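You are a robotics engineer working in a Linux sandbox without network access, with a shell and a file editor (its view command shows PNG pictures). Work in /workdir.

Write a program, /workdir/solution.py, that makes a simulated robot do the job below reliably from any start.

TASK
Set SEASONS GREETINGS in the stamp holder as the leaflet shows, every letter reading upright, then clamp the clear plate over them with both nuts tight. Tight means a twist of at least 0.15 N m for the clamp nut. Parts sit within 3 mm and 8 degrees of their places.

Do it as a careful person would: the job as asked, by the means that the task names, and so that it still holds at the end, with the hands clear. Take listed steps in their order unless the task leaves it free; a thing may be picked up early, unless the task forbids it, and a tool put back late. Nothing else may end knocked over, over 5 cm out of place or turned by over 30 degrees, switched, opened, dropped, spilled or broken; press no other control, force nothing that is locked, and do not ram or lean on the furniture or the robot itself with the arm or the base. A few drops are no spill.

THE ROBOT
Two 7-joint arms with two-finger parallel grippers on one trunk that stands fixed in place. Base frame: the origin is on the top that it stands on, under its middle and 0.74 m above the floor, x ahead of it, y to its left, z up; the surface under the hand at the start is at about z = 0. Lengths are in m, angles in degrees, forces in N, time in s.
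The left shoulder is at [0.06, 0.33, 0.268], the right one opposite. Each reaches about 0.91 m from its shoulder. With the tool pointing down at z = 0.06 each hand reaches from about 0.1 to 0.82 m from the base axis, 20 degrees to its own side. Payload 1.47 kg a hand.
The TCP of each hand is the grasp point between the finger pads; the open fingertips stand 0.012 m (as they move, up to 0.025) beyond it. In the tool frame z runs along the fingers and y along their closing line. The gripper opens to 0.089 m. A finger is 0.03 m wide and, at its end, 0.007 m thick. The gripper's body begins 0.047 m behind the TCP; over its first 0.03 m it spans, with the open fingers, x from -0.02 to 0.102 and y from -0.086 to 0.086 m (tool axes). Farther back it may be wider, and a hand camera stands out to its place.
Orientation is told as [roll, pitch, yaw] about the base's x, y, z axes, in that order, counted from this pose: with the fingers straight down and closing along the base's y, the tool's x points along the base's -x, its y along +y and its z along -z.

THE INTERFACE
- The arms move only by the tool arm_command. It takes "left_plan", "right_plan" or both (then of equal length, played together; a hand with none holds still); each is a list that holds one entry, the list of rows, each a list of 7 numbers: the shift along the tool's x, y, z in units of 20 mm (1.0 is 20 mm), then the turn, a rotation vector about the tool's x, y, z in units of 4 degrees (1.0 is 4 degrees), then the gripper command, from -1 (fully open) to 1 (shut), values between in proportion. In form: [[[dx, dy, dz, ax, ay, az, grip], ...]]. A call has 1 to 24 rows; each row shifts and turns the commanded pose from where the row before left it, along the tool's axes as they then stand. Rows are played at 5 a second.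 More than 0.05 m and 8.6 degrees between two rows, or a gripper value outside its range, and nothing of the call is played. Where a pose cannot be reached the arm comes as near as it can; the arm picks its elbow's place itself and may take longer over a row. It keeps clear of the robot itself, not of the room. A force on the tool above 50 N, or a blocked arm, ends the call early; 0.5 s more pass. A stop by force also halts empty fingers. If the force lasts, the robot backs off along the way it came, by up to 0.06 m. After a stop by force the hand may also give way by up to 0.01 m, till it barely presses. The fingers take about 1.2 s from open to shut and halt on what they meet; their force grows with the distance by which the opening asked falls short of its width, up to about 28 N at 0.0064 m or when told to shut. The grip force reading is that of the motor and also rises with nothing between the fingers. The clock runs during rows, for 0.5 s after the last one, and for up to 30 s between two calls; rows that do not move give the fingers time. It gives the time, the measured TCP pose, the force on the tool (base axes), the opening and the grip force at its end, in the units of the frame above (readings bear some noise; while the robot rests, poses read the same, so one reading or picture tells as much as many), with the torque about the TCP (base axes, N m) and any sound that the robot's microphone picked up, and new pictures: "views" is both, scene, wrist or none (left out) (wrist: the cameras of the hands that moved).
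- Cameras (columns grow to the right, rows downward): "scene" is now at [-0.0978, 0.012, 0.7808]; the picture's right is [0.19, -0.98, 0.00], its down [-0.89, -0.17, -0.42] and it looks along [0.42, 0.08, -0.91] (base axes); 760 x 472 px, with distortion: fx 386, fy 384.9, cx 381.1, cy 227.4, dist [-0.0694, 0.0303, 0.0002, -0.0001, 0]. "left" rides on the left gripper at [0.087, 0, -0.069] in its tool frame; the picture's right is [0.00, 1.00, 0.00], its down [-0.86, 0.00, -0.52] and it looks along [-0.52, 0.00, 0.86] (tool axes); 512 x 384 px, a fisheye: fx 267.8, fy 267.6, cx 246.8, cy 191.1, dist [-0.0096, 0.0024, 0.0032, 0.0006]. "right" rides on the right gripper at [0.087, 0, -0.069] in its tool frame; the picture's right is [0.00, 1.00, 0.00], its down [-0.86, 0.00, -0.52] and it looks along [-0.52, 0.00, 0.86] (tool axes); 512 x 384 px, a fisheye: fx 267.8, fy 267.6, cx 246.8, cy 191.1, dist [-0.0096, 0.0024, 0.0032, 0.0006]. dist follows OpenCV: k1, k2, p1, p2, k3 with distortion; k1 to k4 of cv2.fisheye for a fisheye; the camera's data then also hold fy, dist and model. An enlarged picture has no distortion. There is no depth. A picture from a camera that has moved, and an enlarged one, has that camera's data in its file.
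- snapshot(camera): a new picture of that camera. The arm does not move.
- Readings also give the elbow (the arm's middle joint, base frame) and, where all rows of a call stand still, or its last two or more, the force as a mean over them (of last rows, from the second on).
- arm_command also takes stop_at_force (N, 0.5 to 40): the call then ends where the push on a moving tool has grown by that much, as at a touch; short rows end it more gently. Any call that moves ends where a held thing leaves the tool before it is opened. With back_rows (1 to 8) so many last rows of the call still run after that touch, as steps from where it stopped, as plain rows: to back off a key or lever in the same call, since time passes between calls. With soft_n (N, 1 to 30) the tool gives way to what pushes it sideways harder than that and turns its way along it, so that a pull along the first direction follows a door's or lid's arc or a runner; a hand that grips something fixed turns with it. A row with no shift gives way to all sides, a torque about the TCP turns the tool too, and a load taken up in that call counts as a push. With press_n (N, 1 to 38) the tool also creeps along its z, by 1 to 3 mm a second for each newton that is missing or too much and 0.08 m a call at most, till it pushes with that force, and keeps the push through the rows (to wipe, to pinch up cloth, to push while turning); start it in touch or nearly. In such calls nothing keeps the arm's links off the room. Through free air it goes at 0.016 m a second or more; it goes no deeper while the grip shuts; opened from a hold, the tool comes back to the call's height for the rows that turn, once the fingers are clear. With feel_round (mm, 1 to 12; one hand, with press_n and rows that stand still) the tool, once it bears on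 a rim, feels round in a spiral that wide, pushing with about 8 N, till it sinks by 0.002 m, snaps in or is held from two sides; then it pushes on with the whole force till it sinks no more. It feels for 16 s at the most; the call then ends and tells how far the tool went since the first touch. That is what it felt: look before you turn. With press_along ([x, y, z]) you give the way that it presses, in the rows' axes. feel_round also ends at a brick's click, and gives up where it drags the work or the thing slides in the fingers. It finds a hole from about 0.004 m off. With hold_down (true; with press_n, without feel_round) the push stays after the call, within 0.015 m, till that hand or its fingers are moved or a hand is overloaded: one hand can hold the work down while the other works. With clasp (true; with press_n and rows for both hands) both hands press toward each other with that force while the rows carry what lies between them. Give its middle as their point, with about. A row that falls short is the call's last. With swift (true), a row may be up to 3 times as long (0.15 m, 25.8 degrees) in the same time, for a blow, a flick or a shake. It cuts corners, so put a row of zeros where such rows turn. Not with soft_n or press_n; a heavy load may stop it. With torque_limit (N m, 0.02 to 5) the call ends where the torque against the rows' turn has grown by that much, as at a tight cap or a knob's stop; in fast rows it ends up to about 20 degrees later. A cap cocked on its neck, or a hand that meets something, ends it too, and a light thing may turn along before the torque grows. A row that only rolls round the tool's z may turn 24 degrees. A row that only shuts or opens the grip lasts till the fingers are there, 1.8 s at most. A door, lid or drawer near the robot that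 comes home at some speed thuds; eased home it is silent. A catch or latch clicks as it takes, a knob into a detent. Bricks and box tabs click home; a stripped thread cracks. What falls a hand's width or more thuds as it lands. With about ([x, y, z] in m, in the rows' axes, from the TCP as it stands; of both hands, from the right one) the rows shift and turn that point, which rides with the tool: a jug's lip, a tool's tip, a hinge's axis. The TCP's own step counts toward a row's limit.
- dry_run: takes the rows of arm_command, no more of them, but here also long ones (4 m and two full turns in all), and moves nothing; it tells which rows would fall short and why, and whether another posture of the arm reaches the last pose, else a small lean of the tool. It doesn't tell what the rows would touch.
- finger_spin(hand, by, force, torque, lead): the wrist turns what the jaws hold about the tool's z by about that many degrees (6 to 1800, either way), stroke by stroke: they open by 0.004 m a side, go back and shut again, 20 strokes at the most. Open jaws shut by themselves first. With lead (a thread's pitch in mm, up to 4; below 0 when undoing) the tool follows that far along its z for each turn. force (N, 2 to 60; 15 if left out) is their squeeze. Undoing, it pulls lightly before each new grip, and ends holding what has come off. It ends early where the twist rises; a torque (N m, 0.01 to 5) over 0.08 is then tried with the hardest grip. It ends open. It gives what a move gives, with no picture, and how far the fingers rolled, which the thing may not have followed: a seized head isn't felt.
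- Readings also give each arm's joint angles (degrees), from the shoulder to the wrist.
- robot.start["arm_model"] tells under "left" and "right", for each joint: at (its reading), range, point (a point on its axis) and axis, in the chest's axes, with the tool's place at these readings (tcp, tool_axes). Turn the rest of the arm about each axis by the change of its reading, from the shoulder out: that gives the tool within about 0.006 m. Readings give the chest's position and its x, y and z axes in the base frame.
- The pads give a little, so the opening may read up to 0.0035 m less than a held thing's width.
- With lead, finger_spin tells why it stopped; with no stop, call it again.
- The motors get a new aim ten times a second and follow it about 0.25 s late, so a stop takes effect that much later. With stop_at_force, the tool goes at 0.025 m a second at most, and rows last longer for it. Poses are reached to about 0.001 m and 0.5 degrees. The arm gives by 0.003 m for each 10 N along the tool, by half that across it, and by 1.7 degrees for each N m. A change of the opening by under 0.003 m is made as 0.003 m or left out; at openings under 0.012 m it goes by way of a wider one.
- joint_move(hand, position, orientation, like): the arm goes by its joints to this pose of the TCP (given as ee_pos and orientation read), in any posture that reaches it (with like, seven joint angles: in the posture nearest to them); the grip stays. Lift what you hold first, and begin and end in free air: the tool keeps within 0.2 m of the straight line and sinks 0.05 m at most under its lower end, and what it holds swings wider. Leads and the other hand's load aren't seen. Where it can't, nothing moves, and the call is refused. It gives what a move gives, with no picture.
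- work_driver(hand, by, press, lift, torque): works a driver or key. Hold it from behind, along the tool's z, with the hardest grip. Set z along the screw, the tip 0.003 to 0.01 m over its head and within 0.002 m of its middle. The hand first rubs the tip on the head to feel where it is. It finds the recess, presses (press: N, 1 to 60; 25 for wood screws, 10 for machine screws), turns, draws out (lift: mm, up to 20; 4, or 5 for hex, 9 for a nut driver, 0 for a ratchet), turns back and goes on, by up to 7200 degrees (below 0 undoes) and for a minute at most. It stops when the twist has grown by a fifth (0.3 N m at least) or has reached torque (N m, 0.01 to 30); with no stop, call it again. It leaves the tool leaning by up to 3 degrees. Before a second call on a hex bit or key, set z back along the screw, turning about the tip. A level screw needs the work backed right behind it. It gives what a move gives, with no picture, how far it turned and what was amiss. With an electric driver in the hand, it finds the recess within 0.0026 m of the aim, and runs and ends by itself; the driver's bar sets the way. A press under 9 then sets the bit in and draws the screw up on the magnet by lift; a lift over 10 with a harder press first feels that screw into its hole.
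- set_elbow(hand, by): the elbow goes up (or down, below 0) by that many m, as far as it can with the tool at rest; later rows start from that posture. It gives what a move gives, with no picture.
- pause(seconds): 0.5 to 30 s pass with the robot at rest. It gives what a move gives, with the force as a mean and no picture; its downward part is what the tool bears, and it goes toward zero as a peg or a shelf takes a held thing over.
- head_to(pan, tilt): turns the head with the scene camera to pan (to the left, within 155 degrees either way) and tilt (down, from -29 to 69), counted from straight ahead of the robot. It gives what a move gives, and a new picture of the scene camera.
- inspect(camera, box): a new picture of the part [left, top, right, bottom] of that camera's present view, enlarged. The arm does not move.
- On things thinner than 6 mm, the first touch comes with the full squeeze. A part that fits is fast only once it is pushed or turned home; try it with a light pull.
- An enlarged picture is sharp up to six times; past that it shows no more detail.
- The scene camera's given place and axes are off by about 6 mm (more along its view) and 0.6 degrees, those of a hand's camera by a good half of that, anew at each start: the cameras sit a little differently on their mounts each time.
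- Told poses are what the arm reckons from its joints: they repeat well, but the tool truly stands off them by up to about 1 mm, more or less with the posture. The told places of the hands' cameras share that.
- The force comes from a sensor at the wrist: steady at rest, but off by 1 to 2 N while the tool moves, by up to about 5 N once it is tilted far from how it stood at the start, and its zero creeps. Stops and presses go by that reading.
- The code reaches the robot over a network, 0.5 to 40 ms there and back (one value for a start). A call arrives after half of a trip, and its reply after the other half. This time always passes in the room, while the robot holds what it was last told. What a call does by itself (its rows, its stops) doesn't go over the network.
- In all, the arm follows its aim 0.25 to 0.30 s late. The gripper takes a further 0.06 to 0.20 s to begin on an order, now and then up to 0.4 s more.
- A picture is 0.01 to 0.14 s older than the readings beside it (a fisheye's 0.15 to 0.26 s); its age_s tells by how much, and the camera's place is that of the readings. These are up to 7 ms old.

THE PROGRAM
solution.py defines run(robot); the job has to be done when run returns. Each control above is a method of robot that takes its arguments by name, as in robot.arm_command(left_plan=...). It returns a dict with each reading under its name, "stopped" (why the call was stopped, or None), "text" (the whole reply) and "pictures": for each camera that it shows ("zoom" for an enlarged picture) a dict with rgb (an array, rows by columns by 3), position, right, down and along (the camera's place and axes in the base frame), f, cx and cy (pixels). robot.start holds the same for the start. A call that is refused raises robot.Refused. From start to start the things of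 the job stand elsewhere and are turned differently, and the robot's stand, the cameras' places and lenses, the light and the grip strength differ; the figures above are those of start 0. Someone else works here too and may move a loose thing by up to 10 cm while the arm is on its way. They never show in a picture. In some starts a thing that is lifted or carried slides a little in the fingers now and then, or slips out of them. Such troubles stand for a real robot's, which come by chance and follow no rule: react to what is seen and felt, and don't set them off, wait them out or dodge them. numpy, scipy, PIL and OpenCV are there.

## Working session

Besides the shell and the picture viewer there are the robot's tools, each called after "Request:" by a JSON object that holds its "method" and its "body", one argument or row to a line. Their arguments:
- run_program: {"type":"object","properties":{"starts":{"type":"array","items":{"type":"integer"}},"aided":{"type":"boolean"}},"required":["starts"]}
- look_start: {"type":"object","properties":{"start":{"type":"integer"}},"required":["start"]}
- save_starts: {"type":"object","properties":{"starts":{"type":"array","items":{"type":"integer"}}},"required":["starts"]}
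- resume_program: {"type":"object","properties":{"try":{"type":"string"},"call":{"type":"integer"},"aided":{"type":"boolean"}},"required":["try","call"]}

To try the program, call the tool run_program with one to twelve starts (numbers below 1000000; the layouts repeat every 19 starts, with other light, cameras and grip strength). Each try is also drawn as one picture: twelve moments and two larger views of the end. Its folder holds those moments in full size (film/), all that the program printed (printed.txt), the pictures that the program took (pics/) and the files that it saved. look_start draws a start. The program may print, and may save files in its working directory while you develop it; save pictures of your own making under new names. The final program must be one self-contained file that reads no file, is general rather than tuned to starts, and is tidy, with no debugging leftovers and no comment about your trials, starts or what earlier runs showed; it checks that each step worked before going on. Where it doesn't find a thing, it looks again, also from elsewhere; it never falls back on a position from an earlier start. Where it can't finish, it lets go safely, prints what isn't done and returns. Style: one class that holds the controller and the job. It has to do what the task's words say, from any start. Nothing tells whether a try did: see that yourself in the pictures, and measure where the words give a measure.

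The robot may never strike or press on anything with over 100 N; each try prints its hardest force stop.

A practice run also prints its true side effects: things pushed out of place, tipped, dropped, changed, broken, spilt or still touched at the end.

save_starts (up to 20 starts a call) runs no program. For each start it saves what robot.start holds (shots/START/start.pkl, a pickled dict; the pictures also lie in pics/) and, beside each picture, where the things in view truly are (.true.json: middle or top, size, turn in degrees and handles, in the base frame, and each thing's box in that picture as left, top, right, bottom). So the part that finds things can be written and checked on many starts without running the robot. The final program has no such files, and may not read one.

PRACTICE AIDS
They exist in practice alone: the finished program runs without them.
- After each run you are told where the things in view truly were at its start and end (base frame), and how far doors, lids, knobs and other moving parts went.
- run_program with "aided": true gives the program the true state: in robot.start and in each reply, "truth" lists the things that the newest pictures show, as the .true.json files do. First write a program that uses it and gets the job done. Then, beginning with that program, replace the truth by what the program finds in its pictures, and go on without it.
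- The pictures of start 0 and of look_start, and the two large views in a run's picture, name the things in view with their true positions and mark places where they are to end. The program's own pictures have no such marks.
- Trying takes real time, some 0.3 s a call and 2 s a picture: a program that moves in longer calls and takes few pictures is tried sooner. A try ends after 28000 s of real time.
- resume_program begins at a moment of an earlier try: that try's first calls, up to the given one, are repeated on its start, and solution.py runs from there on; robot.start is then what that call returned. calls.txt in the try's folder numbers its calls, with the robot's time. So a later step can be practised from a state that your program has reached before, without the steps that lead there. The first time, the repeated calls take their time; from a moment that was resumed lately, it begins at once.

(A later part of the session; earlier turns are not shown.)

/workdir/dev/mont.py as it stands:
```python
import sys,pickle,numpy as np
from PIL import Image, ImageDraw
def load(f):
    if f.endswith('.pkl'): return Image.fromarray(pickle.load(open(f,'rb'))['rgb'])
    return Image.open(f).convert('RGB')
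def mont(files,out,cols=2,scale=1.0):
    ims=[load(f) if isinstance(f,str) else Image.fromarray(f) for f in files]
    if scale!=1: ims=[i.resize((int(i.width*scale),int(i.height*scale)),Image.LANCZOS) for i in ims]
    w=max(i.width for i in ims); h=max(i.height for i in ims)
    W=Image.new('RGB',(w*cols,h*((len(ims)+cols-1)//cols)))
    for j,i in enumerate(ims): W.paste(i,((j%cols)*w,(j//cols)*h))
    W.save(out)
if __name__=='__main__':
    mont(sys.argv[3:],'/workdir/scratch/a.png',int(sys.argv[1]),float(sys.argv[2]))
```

Request:
{"method": "run_program", "body": {
  "starts": [0]
}}

```text
start 0: the program ran to its end; ended at 121 s after 119 calls; force stops 0; side effects: pressed on wallx- with the arm or base; picture: runs/004_start0/film.png
truly, at the start (base frame, m): peg letter s middle [0.399, 0.128, 0.028], turned -3.0 degrees; peg letter e middle [0.293, 0.307, 0.028], turned 160.0 degrees; peg letter a middle [0.233, -0.286, 0.028], turned 174.0 degrees; peg letter s middle [0.405, 0.187, 0.032], turned -90.0 degrees; peg letter o middle [0.306, -0.309, 0.028], turned 4.0 degrees; peg letter n middle [0.442, -0.265, 0.028], turned 29.0 degrees; peg letter s middle [0.445, -0.21, 0.028], turned -90.0 degrees; peg letter g middle [0.231, 0.303, 0.028], turned -90.0 degrees; peg letter r middle [0.423, -0.043, 0.028], turned 175.0 degrees; peg letter e middle [0.374, -0.301, 0.028], turned -45.0 degrees; peg letter e middle [0.371, 0.329, 0.028], turned -65.0 degrees; peg letter t middle [0.405, 0.235, 0.032], turned -180.0 degrees; peg letter i middle [0.259, -0.03, 0.028], turned -91.0 degrees; peg letter n middle [0.441, 0.272, 0.028], turned 37.0 degrees; peg letter g middle [0.254, -0.151, 0.028], turned -65.0 degrees; peg letter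 s middle [0.28, -0.101, 0.028], turned -173.0 degrees
truly, at the end (base frame, m): peg letter s middle [0.399, 0.128, 0.028], turned -3.0 degrees; peg letter e middle [0.293, 0.307, 0.028], turned 160.0 degrees; peg letter a middle [0.233, -0.286, 0.028], turned 174.0 degrees; peg letter s middle [0.405, 0.187, 0.032], turned -90.0 degrees; peg letter o middle [0.306, -0.309, 0.028], turned 4.0 degrees; peg letter n middle [0.442, -0.265, 0.028], turned 29.0 degrees; peg letter s middle [0.445, -0.21, 0.028], turned -90.0 degrees; peg letter g middle [0.231, 0.303, 0.028], turned -90.0 degrees; peg letter r middle [0.423, -0.043, 0.028], turned 175.0 degrees; peg letter e middle [0.374, -0.301, 0.028], turned -45.0 degrees; peg letter e middle [0.371, 0.329, 0.028], turned -65.0 degrees; peg letter t middle [0.405, 0.235, 0.032], turned -180.0 degrees; peg letter i middle [0.259, -0.03, 0.028], turned -91.0 degrees; peg letter n middle [0.441, 0.272, 0.028], turned 37.0 degrees; peg letter g middle [0.254, -0.151, 0.028], turned -65.0 degrees; peg letter s middle [0.28, -0.101, 0.028], turned -173.0 degrees
7] F [-0.1, 0.2, 0.3] w 0.0888 J [47.4, -40.3, -14.7, 158.3, 2.3, 77.5, -143.4] None
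zoom real 0.8 1.67 times; it has an f, cx and cy of its own
go left rows 8 t 88.6 real 1.0 err mm [19.2 -5.3 -2.6] deg [ 3.79  6.52 22.42] F [-0.2, 0.2, 0.2] w 0.0888 J [57.7, -61.3, -12.0, 167.4, -6.5, 79.8, -163.6] None
zoom real 0.9 1.68 times; it has an f, cx and cy of its own
go left rows 8 t 90.2 real 0.5 err mm [ 11.7 -77.7  20.1] deg [28.69 16.89 50.6 ] F [-0.3, 0.2, 0.1] w 0.0888 J [57.7, -61.3, -12.0, 167.4, -6.5, 79.8, -163.5] None
zoom real 0.8 1.68 times; it has an f, cx and cy of its own
go left rows 7 t 92.9 real 1.0 err mm [ 0.2 -0.4  0.4] deg [ 0.   0.  -0.1] F [-0.1, 0.5, 0.0] w 0.0888 J [113.1, -45.1, -39.3, 153.6, -27.3, 87.2, -175.2] None
zoom real 0.8 1.68 times; it has an f, cx and cy of its own
go left rows 9 t 95.3 real 0.9 err mm [-26.3 -36.7   2.7] deg [15.77 -8.96 29.02] F [-0.1, 0.2, 0.2] w 0.0888 J [142.2, -115.9, -47.4, 157.2, -52.9, 131.8, -175.5] None
zoom real 0.8 1.67 times; it has an f, cx and cy of its own
go left rows 21 t 98.6 real 1.4 err mm [19.4  2.1 -3.9] deg [ -2.09   4.01 -90.4 ] F [-0.2, 0.0, 0.2] w 0.0888 J [119.6, -96.7, -47.3, 163.0, -45.8, 108.0, -117.7] None
zoom real 1.0 1.67 times; it has an f, cx and cy of its own
go left rows 6 t 103.7 real 0.9 err mm [-0.3  0.3 -0.5] deg [ 0.   0.3 -0.2] F [-0.6, 0.3, 0.3] w 0.0888 J [112.1, -89.0, -53.3, 148.5, -56.8, 107.3, -94.1] None
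go left rows 5 t 105.4 real 0.9 err mm [ 0.8 -0.4  0.4] deg [ 0.1  0.1 -0. ] F [-0.2, 0.2, 0.0] w 0.0888 J [147.6, -69.9, -68.4, 123.9, -61.2, 95.6, -83.2] None
zoom real 0.7 1.68 times; it has an f, cx and cy of its own
go left rows 8 t 108.3 real 1.2 err mm [-0.9  0.4 -0.6] deg [-0.11 -0.4   0.4 ] F [-0.4, 0.2, 0.2] w 0.0888 J [146.6, -58.8, -73.1, 122.0, -55.5, 86.3, -27.4] None
zoom real 0.9 1.68 times; it has an f, cx and cy of its own
go left rows 19 t 113.5 real 2.2 err mm [ 0.6 -0.4 -0.1] deg [ 0.1 -0.  -0.1] F [0.0, 0.1, 0.2] w 0.0888 J [149.7, -82.9, -63.9, 123.2, -68.9, 107.4, -172.3] None
zoom real 0.8 1.68 times; it has an f, cx and cy of its own
go left rows 12 t 117.2 real 1.6 err mm [ 0.  -0.3 -0.6] deg [ 0.09 -0.1  -0.24] F [-0.3, 0.1, 0.2] w 0.0888 J [156.8, -73.0, -80.6, 94.7, -47.5, 103.7, -101.5] None
zoom real 0.8 1.68 times; it has an f, cx and cy of its own
go left rows 10 t 120.6 real 1.4 err mm [0.8 0.6 0. ] deg [ 0.1 -0.1 -0.2] F [0.0, 0.1, 0.3] w 0.0888 J [86.8, -99.6, -40.4, 143.4, -51.9, 125.5, -121.9] None
snap real 1.3
```

```bash
cd /workdir/runs/004_start0; grep '^go' printed.txt | cut -c1-200 | sed 's/real [0-9.]* //; s/F \[[^]]*\] w [0-9.]*//' | head -32; python3 ../../dev/mont.py 4 0.75 pegI0.pkl pegI1.pkl pegI2.pkl pegI4.pkl pegS0.pkl pegS2.pkl pegS3.pkl pegS4.pkl pegR0.pkl pegR1.pkl nut0.pkl nut1.pkl stud0.pkl leaf0.pkl plate0.pkl plate3.pkl
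```

```text
go left rows 6 t 1.9 err mm [ 0.   0.2 -0.3] deg [-0.1 -0.1  0.1]  J [29.6, -56.7, -29.7, 150.4, -24.6, 83.1, -164.7] None
go right rows 6 t 3.7 err mm [ 0.4  0.  -0.8] deg [-0.3 -0.1  0.1]  J [92.1, -9.0, -44.1, 125.4, -7.4, 61.5, -128.2] None
go right rows 2 t 4.7 err mm [0.3 0.2 1.2] deg [-0.  -0.1 -0.1]  J [94.0, -6.3, -41.0, 125.2, -4.9, 59.6, -124.2] None
go right rows 4 t 6.8 err mm [0.5 0.4 0.4] deg [ 0.36  0.2  -0.13]  J [94.6, -17.3, -23.1, 144.1, -40.3, 50.8, -82.0] None
go right rows 7 t 9.6 err mm [-0.2  0.9  1.2] deg [0.27 0.   0.47]  J [74.6, 28.3, -46.9, 92.0, 31.4, 92.4, -158.7] None
go right rows 7 t 12.4 err mm [-0.8  0.5 -0.9] deg [ 0.14 -0.14  0.1 ]  J [92.8, -4.6, -41.9, 127.3, -3.7, 55.9, -172.1] None
go right rows 5 t 14.9 err mm [0.2 0.5 0.2] deg [ 0.05  0.3  -0.1 ]  J [143.6, -45.7, -79.5, 123.0, -46.6, 74.3, -175.3] None
go right rows 4 t 17.9 err mm [ 2.1 33.3  7.1] deg [-6.64  0.95  0.53]  J [122.1, -62.3, -71.4, 143.2, -61.5, 60.1, -173.0] stopped in row 4 (right hand): the arm w
go right rows 16 t 23.3 err mm [0.1 0.3 0.4] deg [ 0.21 -0.21 -0.1 ]  J [141.1, -19.2, -84.4, 123.8, -22.3, 59.9, -66.4] None
go right rows 6 t 25.9 err mm [ 0.  -1.7 -0.4] deg [0.4 0.1 0. ]  J [142.1, -7.3, -89.6, 123.3, -8.4, 56.8, -32.8] None
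go right rows 4 t 27.9 err mm [  1.5 -29.4   8.5] deg [11.    0.17 -0.27]  J [175.3, -53.1, -93.1, 99.8, -53.3, 95.7, 1.5] None
go right rows 5 t 31.5 err mm [-2. 21. -3.] deg [-3.3  -0.02  0.7 ]  J [125.6, -72.3, -73.9, 140.4, -65.4, 64.5, -3.2] stopped in row 5 (right hand): the arm was blo
go right rows 9 t 35.6 err mm [-0.3  0.3  0.4] deg [-0.26 -0.15  0.  ]  J [149.5, -43.1, -83.2, 115.7, -44.6, 76.1, 52.3] None
go right rows 12 t 39.4 err mm [-0.2 -0.9  0.6] deg [ 0.09  0.05 -0.  ]  J [143.1, -64.0, -70.3, 126.6, -57.8, 88.9, -25.9] None
go right rows 6 t 41.2 err mm [ 0.7  0.1 -0.1] deg [-0.19  0.28  0.17]  J [143.1, -60.0, -62.1, 145.3, -69.2, 96.7, -47.3] None
go right rows 3 t 43.1 err mm [-0.2  0.1 -0. ] deg [ 0.36 -0.3  -0.03]  J [152.7, -59.8, -61.2, 151.9, -71.4, 91.3, -50.1] None
go right rows 6 t 45.7 err mm [ 0.7  0.3 -0.2] deg [-0.4  -0.06 -0.13]  J [170.8, -43.7, -79.8, 129.9, -56.6, 91.8, -21.7] None
go right rows 7 t 49.4 err mm [-0.6 -0.3  0.5] deg [-0.2 -0.   0.1]  J [122.2, 23.4, -61.7, 112.7, 7.8, 78.1, -34.6] None
go right rows 6 t 51.9 err mm [ 0.3 -0.8 -0.4] deg [-0.13 -0.13 -0.52]  J [107.9, 30.5, -64.7, 107.1, 25.3, 87.0, -11.8] None
go right rows 21 t 57.7 err mm [ 0.9  0.7 -0.4] deg [ 0.43 -0.25  0.2 ]  J [173.4, 96.4, -119.6, 171.3, 83.2, 87.1, 122.4] None
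go right rows 10 t 60.1 err mm [-45.4 -33.   -4. ] deg [ 13.7  -23.76  33.34]  J [149.9, 82.5, -116.5, 150.1, 71.8, 94.7, 142.4] None
go right rows 11 t 65.0 err mm [ 0.2 -0.5 -0. ] deg [0.02 0.09 0.04]  J [123.2, 47.4, -108.1, 142.4, 75.8, 72.2, 73.0] None
go right rows 3 t 66.9 err mm [-0.3  0.2  0.3] deg [ 0.13  0.03 -0.16]  J [135.0, 58.1, -111.2, 149.9, 82.4, 68.0, 95.5] None
go right rows 8 t 70.2 err mm [ 1.9 -6.2 -0.7] deg [ 0.21 -0.49  6.37]  J [144.9, 65.8, -103.8, 143.2, 66.9, 58.1, 174.1] None
go right rows 6 t 72.8 err mm [0.2 0.2 1. ] deg [ 0.09 -0.   -0.13]  J [148.2, 77.4, -118.1, 153.5, 56.4, 110.3, 170.9] None
go right rows 13 t 74.6 err mm [ 42.4 -60.3   6.6] deg [33.1  33.08 80.1 ]  J [148.2, 83.9, -117.9, 154.0, 58.8, 113.9, 175.4] None
go right rows 10 t 77.1 err mm [34.6 27.5  3.8] deg [-10.6   18.36 -28.74]  J [175.7, 118.0, -129.6, 174.5, 61.0, 119.7, 155.0] None
go right rows 11 t 80.7 err mm [-0.  -2.6  0.2] deg [0.34 0.22 0.13]  J [105.6, 10.3, -117.3, 114.5, 35.8, 75.0, 76.8] None
go right rows 11 t 84.3 err mm [-0.2 -0.1  0.1] deg [-0.2 -0.1 -0.2]  J [106.9, 68.6, -140.5, 148.5, 36.4, 93.5, 126.5] None
go left rows 6 t 86.0 err mm [-0.3  0.  -0.3] deg [ 0.47  0.1  -0.17]  J [47.4, -40.3, -14.7, 158.3, 2.3, 77.5, -143.4] None
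go left rows 8 t 88.6 err mm [19.2 -5.3 -2.6] deg [ 3.79  6.52 22.42]  J [57.7, -61.3, -12.0, 167.4, -6.5, 79.8, -163.6] None
go left rows 8 t 90.2 err mm [ 11.7 -77.7  20.1] deg [28.69 16.89 50.6 ]  J [57.7, -61.3, -12.0, 167.4, -6.5, 79.8, -163.5] None
```

View /workdir/scratch/a.png

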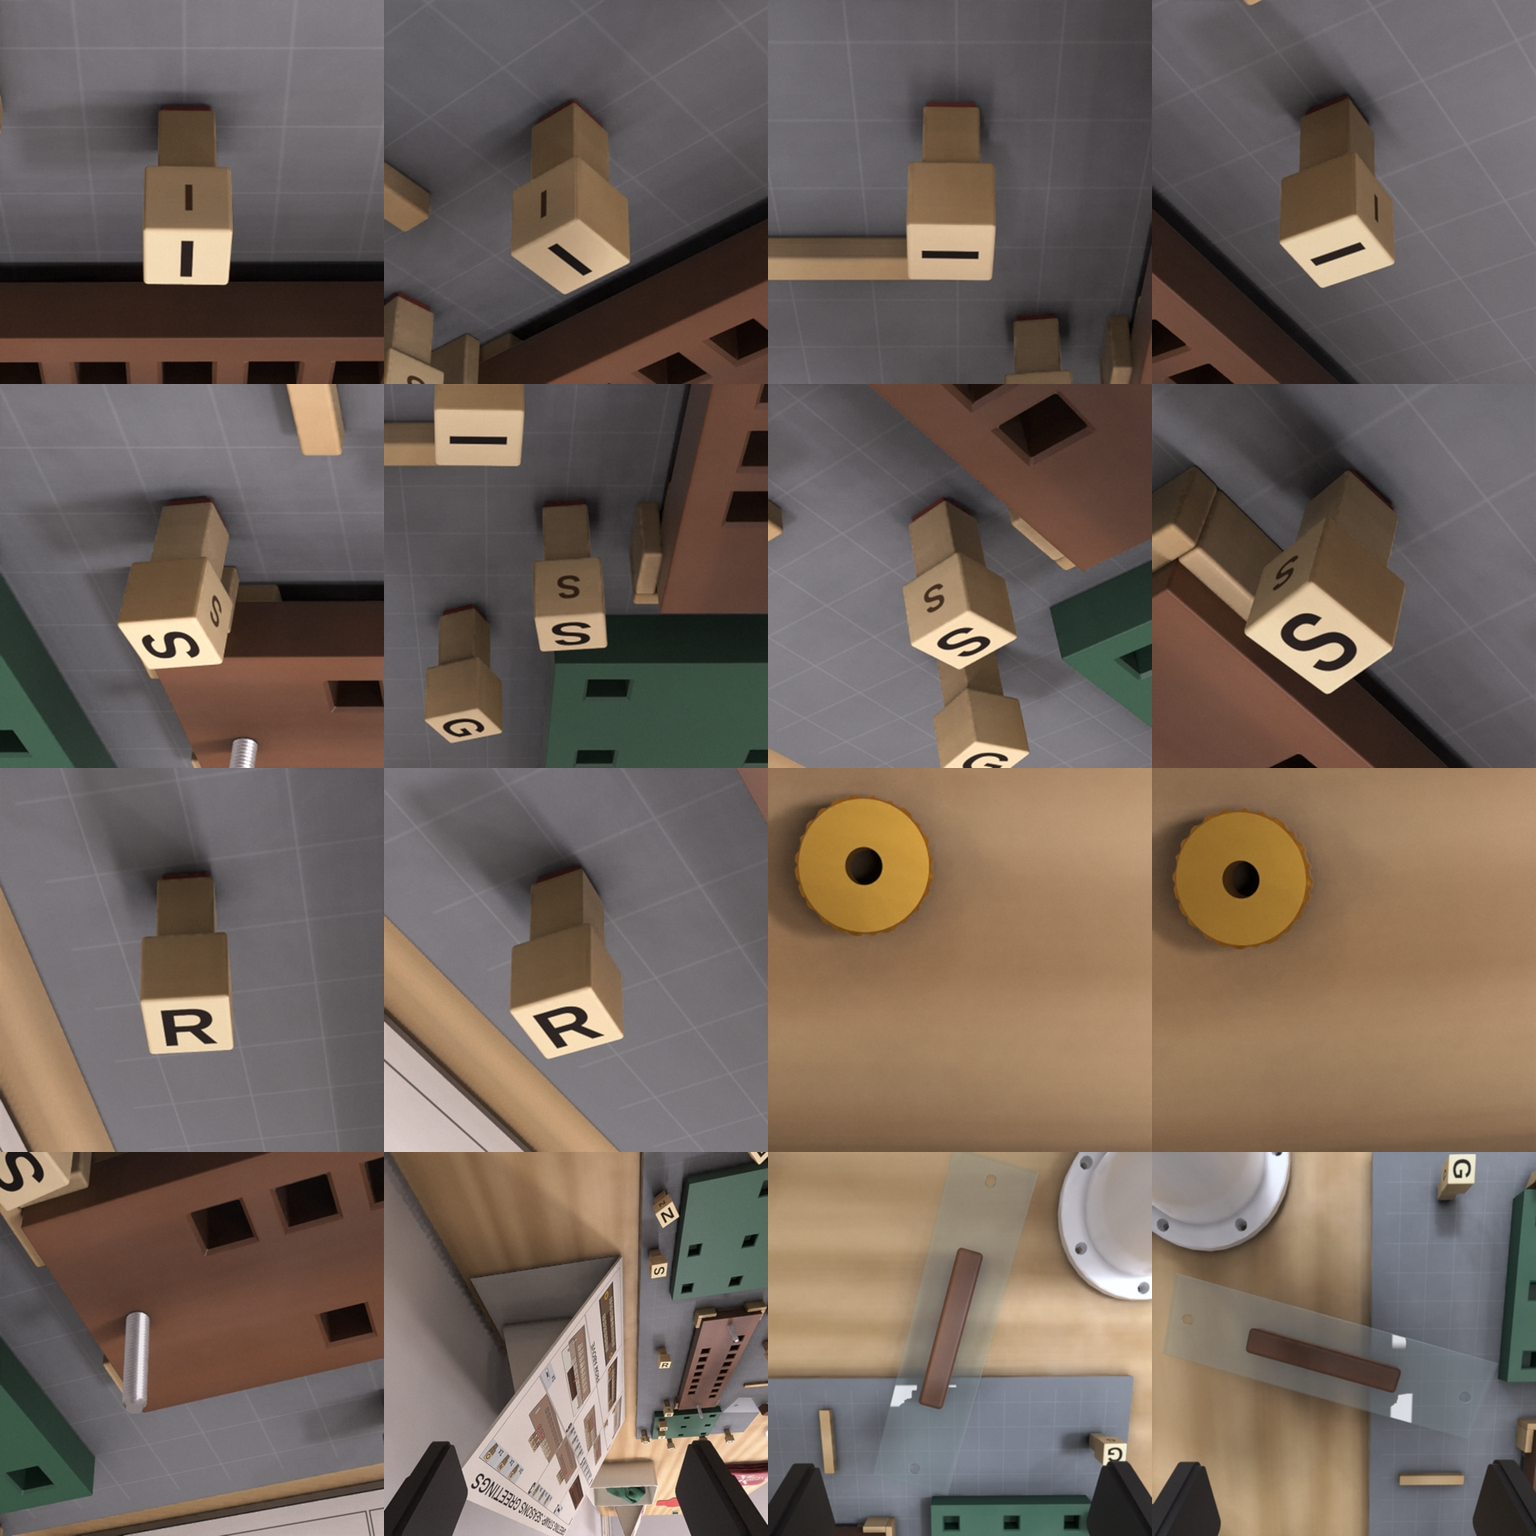

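View /workdir/runs/004_start0/film.png

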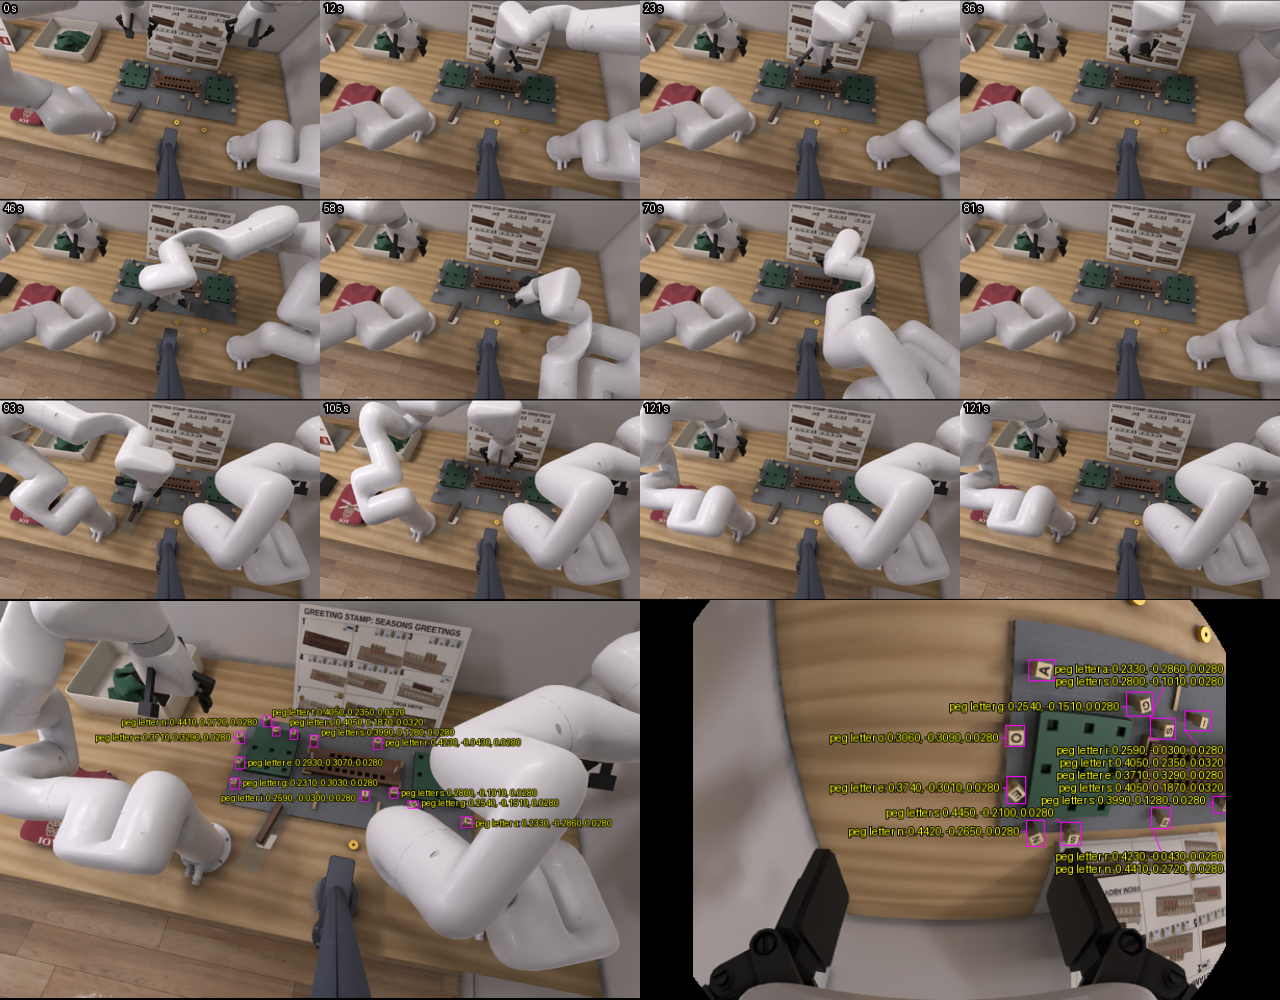

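```bash
cd /workdir; cat > dev/fit0.py <<'E'
import numpy as np, cv2, pickle
from scipy.spatial.transform import Rotation as Rot
from scipy.optimize import least_squares
def load(f):
    d=pickle.load(open(f,'rb'))
    A=np.array([d['right'],d['down'],d['along']]); U,_,V=np.linalg.svd(A); A=U@V
    return dict(rgb=d['rgb'],img=d['rgb'].astype(np.float32),pos=np.array(d['position']),A=A,f=d['f'],c=np.array([d['cx'],d['cy']]),state=d['state'])
def corr(v,e):
    w=dict(v); w['pos']=v['pos']+v['A'].T@e[:3]; w['A']=Rot.from_rotvec(e[3:6]).as_matrix().T@v['A']; return w
def proj(v,P):
    q=(np.asarray(P)-v['pos'])@v['A'].T; return q[...,:2]/q[...,2:]*v['f']+v['c']
def hit(v,u,z):
    d=np.r_[(np.array(u)-v['c'])/v['f'],1]@v['A']; return v['pos']+d*(z-v['pos'][2])/d[2]
def ray(v,u):
    d=np.r_[(np.array(u)-v['c'])/v['f'],1]@v['A']; return d/np.linalg.norm(d)
def tri(vs,us):
    M=np.zeros((3,3));b=np.zeros(3)
    for v,u in zip(vs,us):
        d=ray(v,u);P=np.eye(3)-np.outer(d,d);M+=P;b+=P@v['pos']
    X=np.linalg.solve(M,b); return X,[np.round(proj(v,X)-u,1) for v,u in zip(vs,us)]
def samp(seg,n):
    t=(np.arange(n)+.5)/n*.8+.1
    P=seg[:,None,0]+(seg[:,1]-seg[:,0])[:,None]*t[None,:,None]
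    D=np.repeat((seg[:,1]-seg[:,0])[:,None],n,1); D=D/np.linalg.norm(D,axis=-1,keepdims=True)
    return P.reshape(-1,3),D.reshape(-1,3)
def search(v,P,D,k):
    u=proj(v,P);t=proj(v,P+1e-4*D)-u;t/=np.linalg.norm(t,axis=1,keepdims=True)+1e-12;n=t[:,::-1]*[1,-1]
    s=np.arange(-k-1,k+1.01,.5)
    prof=0
    for a in(-1.5,0,1.5):
        m=(u[:,None]+n[:,None]*s[None,:,None]+t[:,None]*a).astype(np.float32)
        prof=prof+cv2.remap(v['img'],m[...,0],m[...,1],cv2.INTER_LINEAR,borderMode=cv2.BORDER_REPLICATE)/3
    g=np.linalg.norm(prof[:,2:]-prof[:,:-2],axis=-1);s=s[1:-1]
    pk=(g[:,1:-1]>=g[:,2:])&(g[:,1:-1]>=g[:,:-2])
    i=np.argmax(pk*np.sqrt(g[:,1:-1])*np.exp(-(s[1:-1]/k)**2),1)+1;r=np.arange(len(P))
    a,b,c=g[r,i-1],g[r,i],g[r,i+1]
    off=s[i]+.5*np.clip(.5*(a-c)/(a-2*b+c-1e-6),-1,1)
    H,W=v['img'].shape[:2]
    ok=(u[:,0]>3)&(u[:,0]<W-4)&(u[:,1]>3)&(u[:,1]<H-4)&(b>2.5)
    return u+n*off[:,None],n,ok
def fit(fn,x0,scale,ks=(8,5,3,2,2),prior=None):
    # fn(x)-> list of (view,P,D,mask)
    x=np.array(x0,float);scale=np.array(scale,float)
    for k in ks:
        obs=[]
        for v,P,D,m in fn(x):
            t,n,ok=search(v,P,D,k);obs.append((t,n,ok&m))
        def res(y):
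            r=[((proj(v,P)-t)*n).sum(1)[ok] for (v,P,D,m),(t,n,ok) in zip(fn(y*scale),obs)]
            return np.concatenate(r+[(y-np.array(x0)/scale)*(prior if prior is not None else 1e-3)])
        s=least_squares(res,x/scale,loss='cauchy',f_scale=max(.4,k/4),max_nfev=12);x=s.x*scale
    return x,np.median(abs(s.fun)),len(s.fun)
def draw(v,segs,col=(0,255,0),im=None,z=1):
    if im is None: im=cv2.resize(v['rgb'],None,fx=z,fy=z,interpolation=cv2.INTER_CUBIC)
    for s in segs:
        a,b=((proj(v,s)+.5)*z-.5)*16
        cv2.line(im,tuple(a.astype(int)),tuple(b.astype(int)),col,1,cv2.LINE_AA,4)
    return im
def rect(cx,cy,hx,hy,z):
    c=np.array([[cx-hx,cy-hy,z],[cx+hx,cy-hy,z],[cx+hx,cy+hy,z],[cx-hx,cy+hy,z]]);return np.stack([c,np.roll(c,-1,0)],1)
def boxe(lo,hi):
    lo=np.array(lo);hi=np.array(hi);S=[];N=[]
    for a in range(3):
        b,c=(a+1)%3,(a+2)%3
        for sb in(-1,1):
            for sc in(-1,1):
                p=lo.copy();p[b]=hi[b] if sb>0 else lo[b];p[c]=hi[c] if sc>0 else lo[c];q=p.copy();q[a]=hi[a]
                S.append([p,q]);N.append([np.eye(3)[b]*sb,np.eye(3)[c]*sc])
    return np.array(S),np.array(N)
def hidden(P,eye,lo,hi,eps=2e-4):
    d=eye-P;d=np.where(abs(d)<1e-9,1e-9,d);a=(np.array(lo)+eps-P)/d;b=(np.array(hi)-eps-P)/d
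    t0=np.minimum(a,b).max(1);t1=np.maximum(a,b).min(1);return (t0<t1)&(t1>0)
E
cat > dev/m1.py <<'E'
import sys;sys.path.insert(0,'/workdir/dev')
from fit0 import *
from mont import mont
d='/workdir/runs/004_start0/'
vs=[load(d+'holder%d.pkl'%i) for i in range(11)]
def segs(g):
    x,y,z,a,pitch,row,s,L,W=g
    S=[rect(row/2,(i-3)*pitch,s/2,s/2,0) for i in range(7)]+[rect(-row/2,(i-4)*pitch,s/2,s/2,0) for i in range(9)]
    o=rect(0,0,W/2,L/2,0); S+=[o]*4
    S=np.concatenate(S)
    return S@Rot.from_euler('z',a).as_matrix().T+[x,y,z]
g0=[0.35,0.015,0.03,0,0.02,0.04,0.0135,0.236,0.072]
mont([draw(v,segs(g0)) for v in (vs[0],vs[3],vs[7])],'/workdir/scratch/a.png',3)
E
python3 dev/m1.py
```

```text
(no output)
```

View /workdir/scratch/a.png

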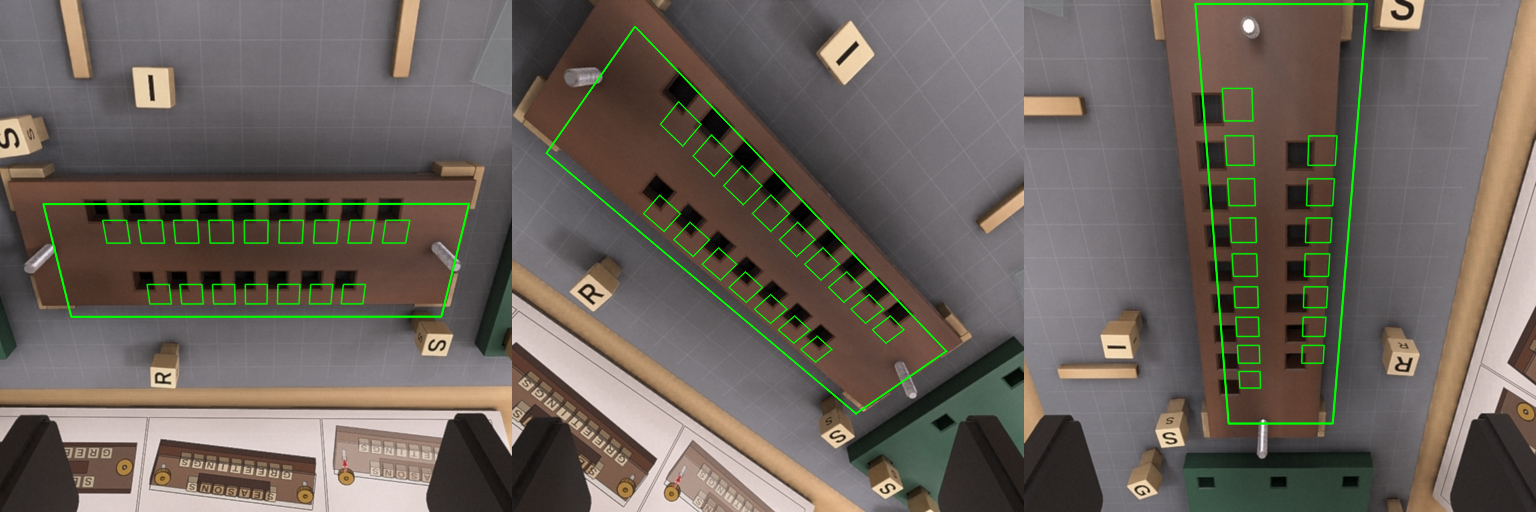

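```bash
cd /workdir; cat > dev/m1.py <<'E'
import sys;sys.path.insert(0,'/workdir/dev')
from fit0 import *
from mont import mont
np.set_printoptions(precision=4,suppress=True,linewidth=160)
d='/workdir/runs/004_start0/'
vs=[load(d+'holder%d.pkl'%i) for i in range(11)]
def cen(g):
    x,y,z,a,pitch,row=g[:6]
    S=np.array([[row/2,(i-3)*pitch,0] for i in range(7)]+[[-row/2,(i-4)*pitch,0] for i in range(9)])
    return S@Rot.from_euler('z',a).as_matrix().T+[x,y,z]
# outer rim: tophat
def segs(g):
    x,y,z,a,pitch,row,s,L,W=g[:9]
    S=[rect(row/2,(i-3)*pitch,s/2,s/2,0) for i in range(7)]+[rect(-row/2,(i-4)*pitch,s/2,s/2,0) for i in range(9)]
    o=rect(0,0,W/2,L/2,0); S+=[o]*4
    S=np.concatenate(S)
    return S@Rot.from_euler('z',a).as_matrix().T+[x,y,z]
g=np.array([0.3395,0.006,0.03,0,0.0205,0.042,0.014,0.256,0.076,0,0,0,0,0,0])
bl=[]
for v in vs:
    gray=cv2.GaussianBlur(v['img'][...,0],(0,0),1)
    bg=cv2.morphologyEx(gray,cv2.MORPH_CLOSE,np.ones((45,45),np.uint8))
    n,l,st,c=cv2.connectedComponentsWithStats((gray<0.7*bg).astype(np.uint8))
    bl.append(c[(st[:,4]>100)&(st[:,4]<1800)])
for it in range(4):
    M=[]
    for v,b in zip(vs,bl):
        u=proj(corr(v,g[9:]),cen(g));dd=np.linalg.norm(u[:,None]-b[None],axis=2);M.append((b[dd.argmin(1)],dd.min(1)<14))
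    def res(y):
        return np.concatenate([(proj(corr(v,y[9:]),cen(y))-b)[ok].ravel() for v,(b,ok) in zip(vs,M)]+[(y-g)*10])
    s=least_squares(res,g,loss='cauchy',x_scale=1e-3);g=s.x;print(g,np.median(abs(s.fun)),len(s.fun))
def fn(x):
    P,D=samp(segs(x),4);return [(corr(v,x[9:]),P,D,np.ones(len(P),bool)) for v in vs]
g,e,n=fit(fn,g,[1e-3]*15,ks=(6,4,3,2,1.5,1.5));print(g,e,n)
np.save('/workdir/scratch/g_right.npy',g)
mont([draw(corr(v,g[9:]),segs(g),z=2)[200:800,:] for v in (vs[1],vs[7])],'/workdir/scratch/a.png',1)
E
python3 dev/m1.py
```

```text
[ 0.3399  0.0103  0.0319  0.0063  0.0209  0.0438  0.014   0.256   0.076  -0.0002  0.0035 -0.0064  0.003   0.0095  0.0009] 0.21887058959092087 363
[ 0.3398  0.0103  0.0319  0.0064  0.0209  0.0438  0.014   0.256   0.076  -0.0002  0.0035 -0.0066  0.003   0.0094  0.0008] 0.22092418639996936 367
[ 0.3398  0.0103  0.0319  0.0064  0.0209  0.0438  0.014   0.256   0.076  -0.0002  0.0035 -0.0066  0.003   0.0094  0.0008] 0.2209250322187586 367
[ 0.3398  0.0103  0.0319  0.0064  0.0209  0.0438  0.014   0.256   0.076  -0.0002  0.0035 -0.0066  0.003   0.0094  0.0008] 0.22092502501399736 367
[ 0.3399  0.0102  0.0318  0.0032  0.0209  0.0439  0.0122  0.2597  0.0776 -0.0001  0.0039 -0.0065  0.0045  0.0088  0.003 ] 0.2738600054520859 3467
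```

View /workdir/scratch/a.png

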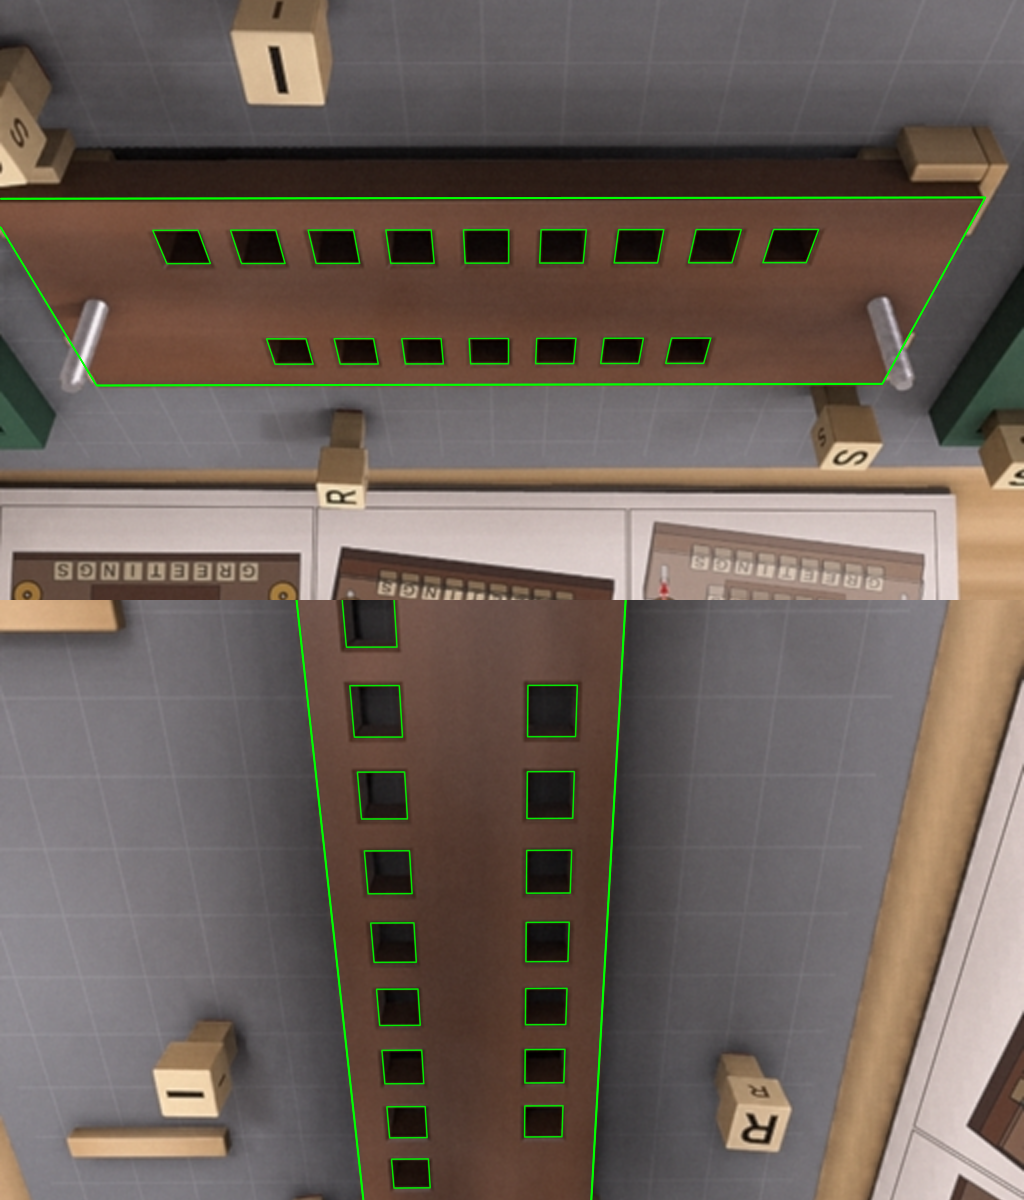

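```bash
cd /workdir; cat > dev/m2.py <<'E'
import sys;sys.path.insert(0,'/workdir/dev')
from fit0 import *
from mont import mont
np.set_printoptions(precision=5,suppress=True,linewidth=160)
d='/workdir/runs/004_start0/'
vs=[load(d+'holder%d.pkl'%i) for i in range(11)]
def segs(g):
    x,y,z,a,pitch,row,s,L,W=g[:9];dz=g[15]
    S=[rect(row/2,(i-3)*pitch,s/2,s/2,dz) for i in range(7)]+[rect(-row/2,(i-4)*pitch,s/2,s/2,dz) for i in range(9)]
    o=rect(0,0,W/2,L/2,0); S+=[o]*6
    S=np.concatenate(S)
    return S@Rot.from_euler('z',a).as_matrix().T+[x,y,z]
g=np.r_[np.load('/workdir/scratch/g_right.npy'),-0.001];g[2]+=.001
def fn(x):
    P,D=samp(segs(x),4);return [(corr(v,x[9:15]),P,D,np.ones(len(P),bool)) for v in vs]
g,e,n=fit(fn,g,[1e-3]*16,ks=(3,2,1.5,1.5));print('holder',g,e,n)
E=g[9:15];np.save('/workdir/scratch/E_right.npy',E)
# peg
def pegsegs(x):
    hw,hh,sw,tot,tw=x[4:9]
    out=[]
    for lo,hi in(([-hw/2,-hw/2,-hh],[hw/2,hw/2,0]),([-sw/2,-sw/2,-tot],[sw/2,sw/2,-hh])):
        out.append((lo,hi))
    return out
def pegfn(vs):
  def fn(x,dr=False):
    R=Rot.from_euler('z',x[3]).as_matrix();t=x[:3];o=[]
    B=pegsegs(x)
    S=np.concatenate([boxe(*b)[0] for b in B]);P,D=samp(S,8)
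    for v in vs:
        eye=R.T@(v['pos']-t);m=~(hidden(P,eye,*B[0])|hidden(P,eye,*B[1]))
        m&=~((abs(P[:,2]+x[5])<1e-6)&(abs(P[:,:2]).max(1)<x[6]/2+1e-4))
        o.append((v,P@R.T+t,D@R.T,m))
    return o
  return fn
ims=[]
for nm,idx,x0 in(('pegI',range(5),[0.259,-0.03,0.045,-0.017]),('pegS',[0,1,2,3,4],[0.28,-0.101,0.045,np.radians(7)]),('pegR',[0,1,2],[0.423,-0.043,0.045,np.radians(-5)])):
    pv=[corr(load(d+nm+'%d.pkl'%i),E) for i in idx]
    f=pegfn(pv);x,e,n=fit(f,x0+[0.016,0.016,0.0115,0.034,0.01],[1e-3]*9,ks=(12,8,5,3,2));print(nm,x,e,n)
    for v,P,D,m in f(x)[:2]:
        im=cv2.resize(v['rgb'],None,fx=2,fy=2,interpolation=cv2.INTER_CUBIC)
        for u in proj(v,P[m]): cv2.circle(im,tuple(((u+.5)*2-.5).round().astype(int)),1,(0,255,0),-1)
        c=(proj(v,x[:3]-[0,0,.017])*2).astype(int);ims.append(im[max(0,c[1]-290):c[1]+290,max(0,c[0]-200):c[0]+200])
mont(ims[:3],'/workdir/scratch/a.png',3)
E
python3 dev/m2.py
```

```text
holder [ 0.33993  0.01022  0.03267  0.00208  0.02089  0.04391  0.0122   0.25855  0.0771   0.00015  0.00343 -0.00663  0.00293  0.00785  0.00367 -0.00098] 0.2712348610043045 3792
pegI [ 0.25924 -0.02942  0.04651 -0.03038  0.01676  0.0158   0.01167  0.03522  0.01   ] 0.5078929081474073 447
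pegS [ 0.28089 -0.10115  0.04535  0.15377  0.01662  0.01608  0.01085  0.035    0.01   ] 0.6882378994295739 294
pegR [ 0.4228  -0.04285  0.04597 -0.09     0.01662  0.0161   0.01145  0.03424  0.01   ] 0.33448068356173694 329
```

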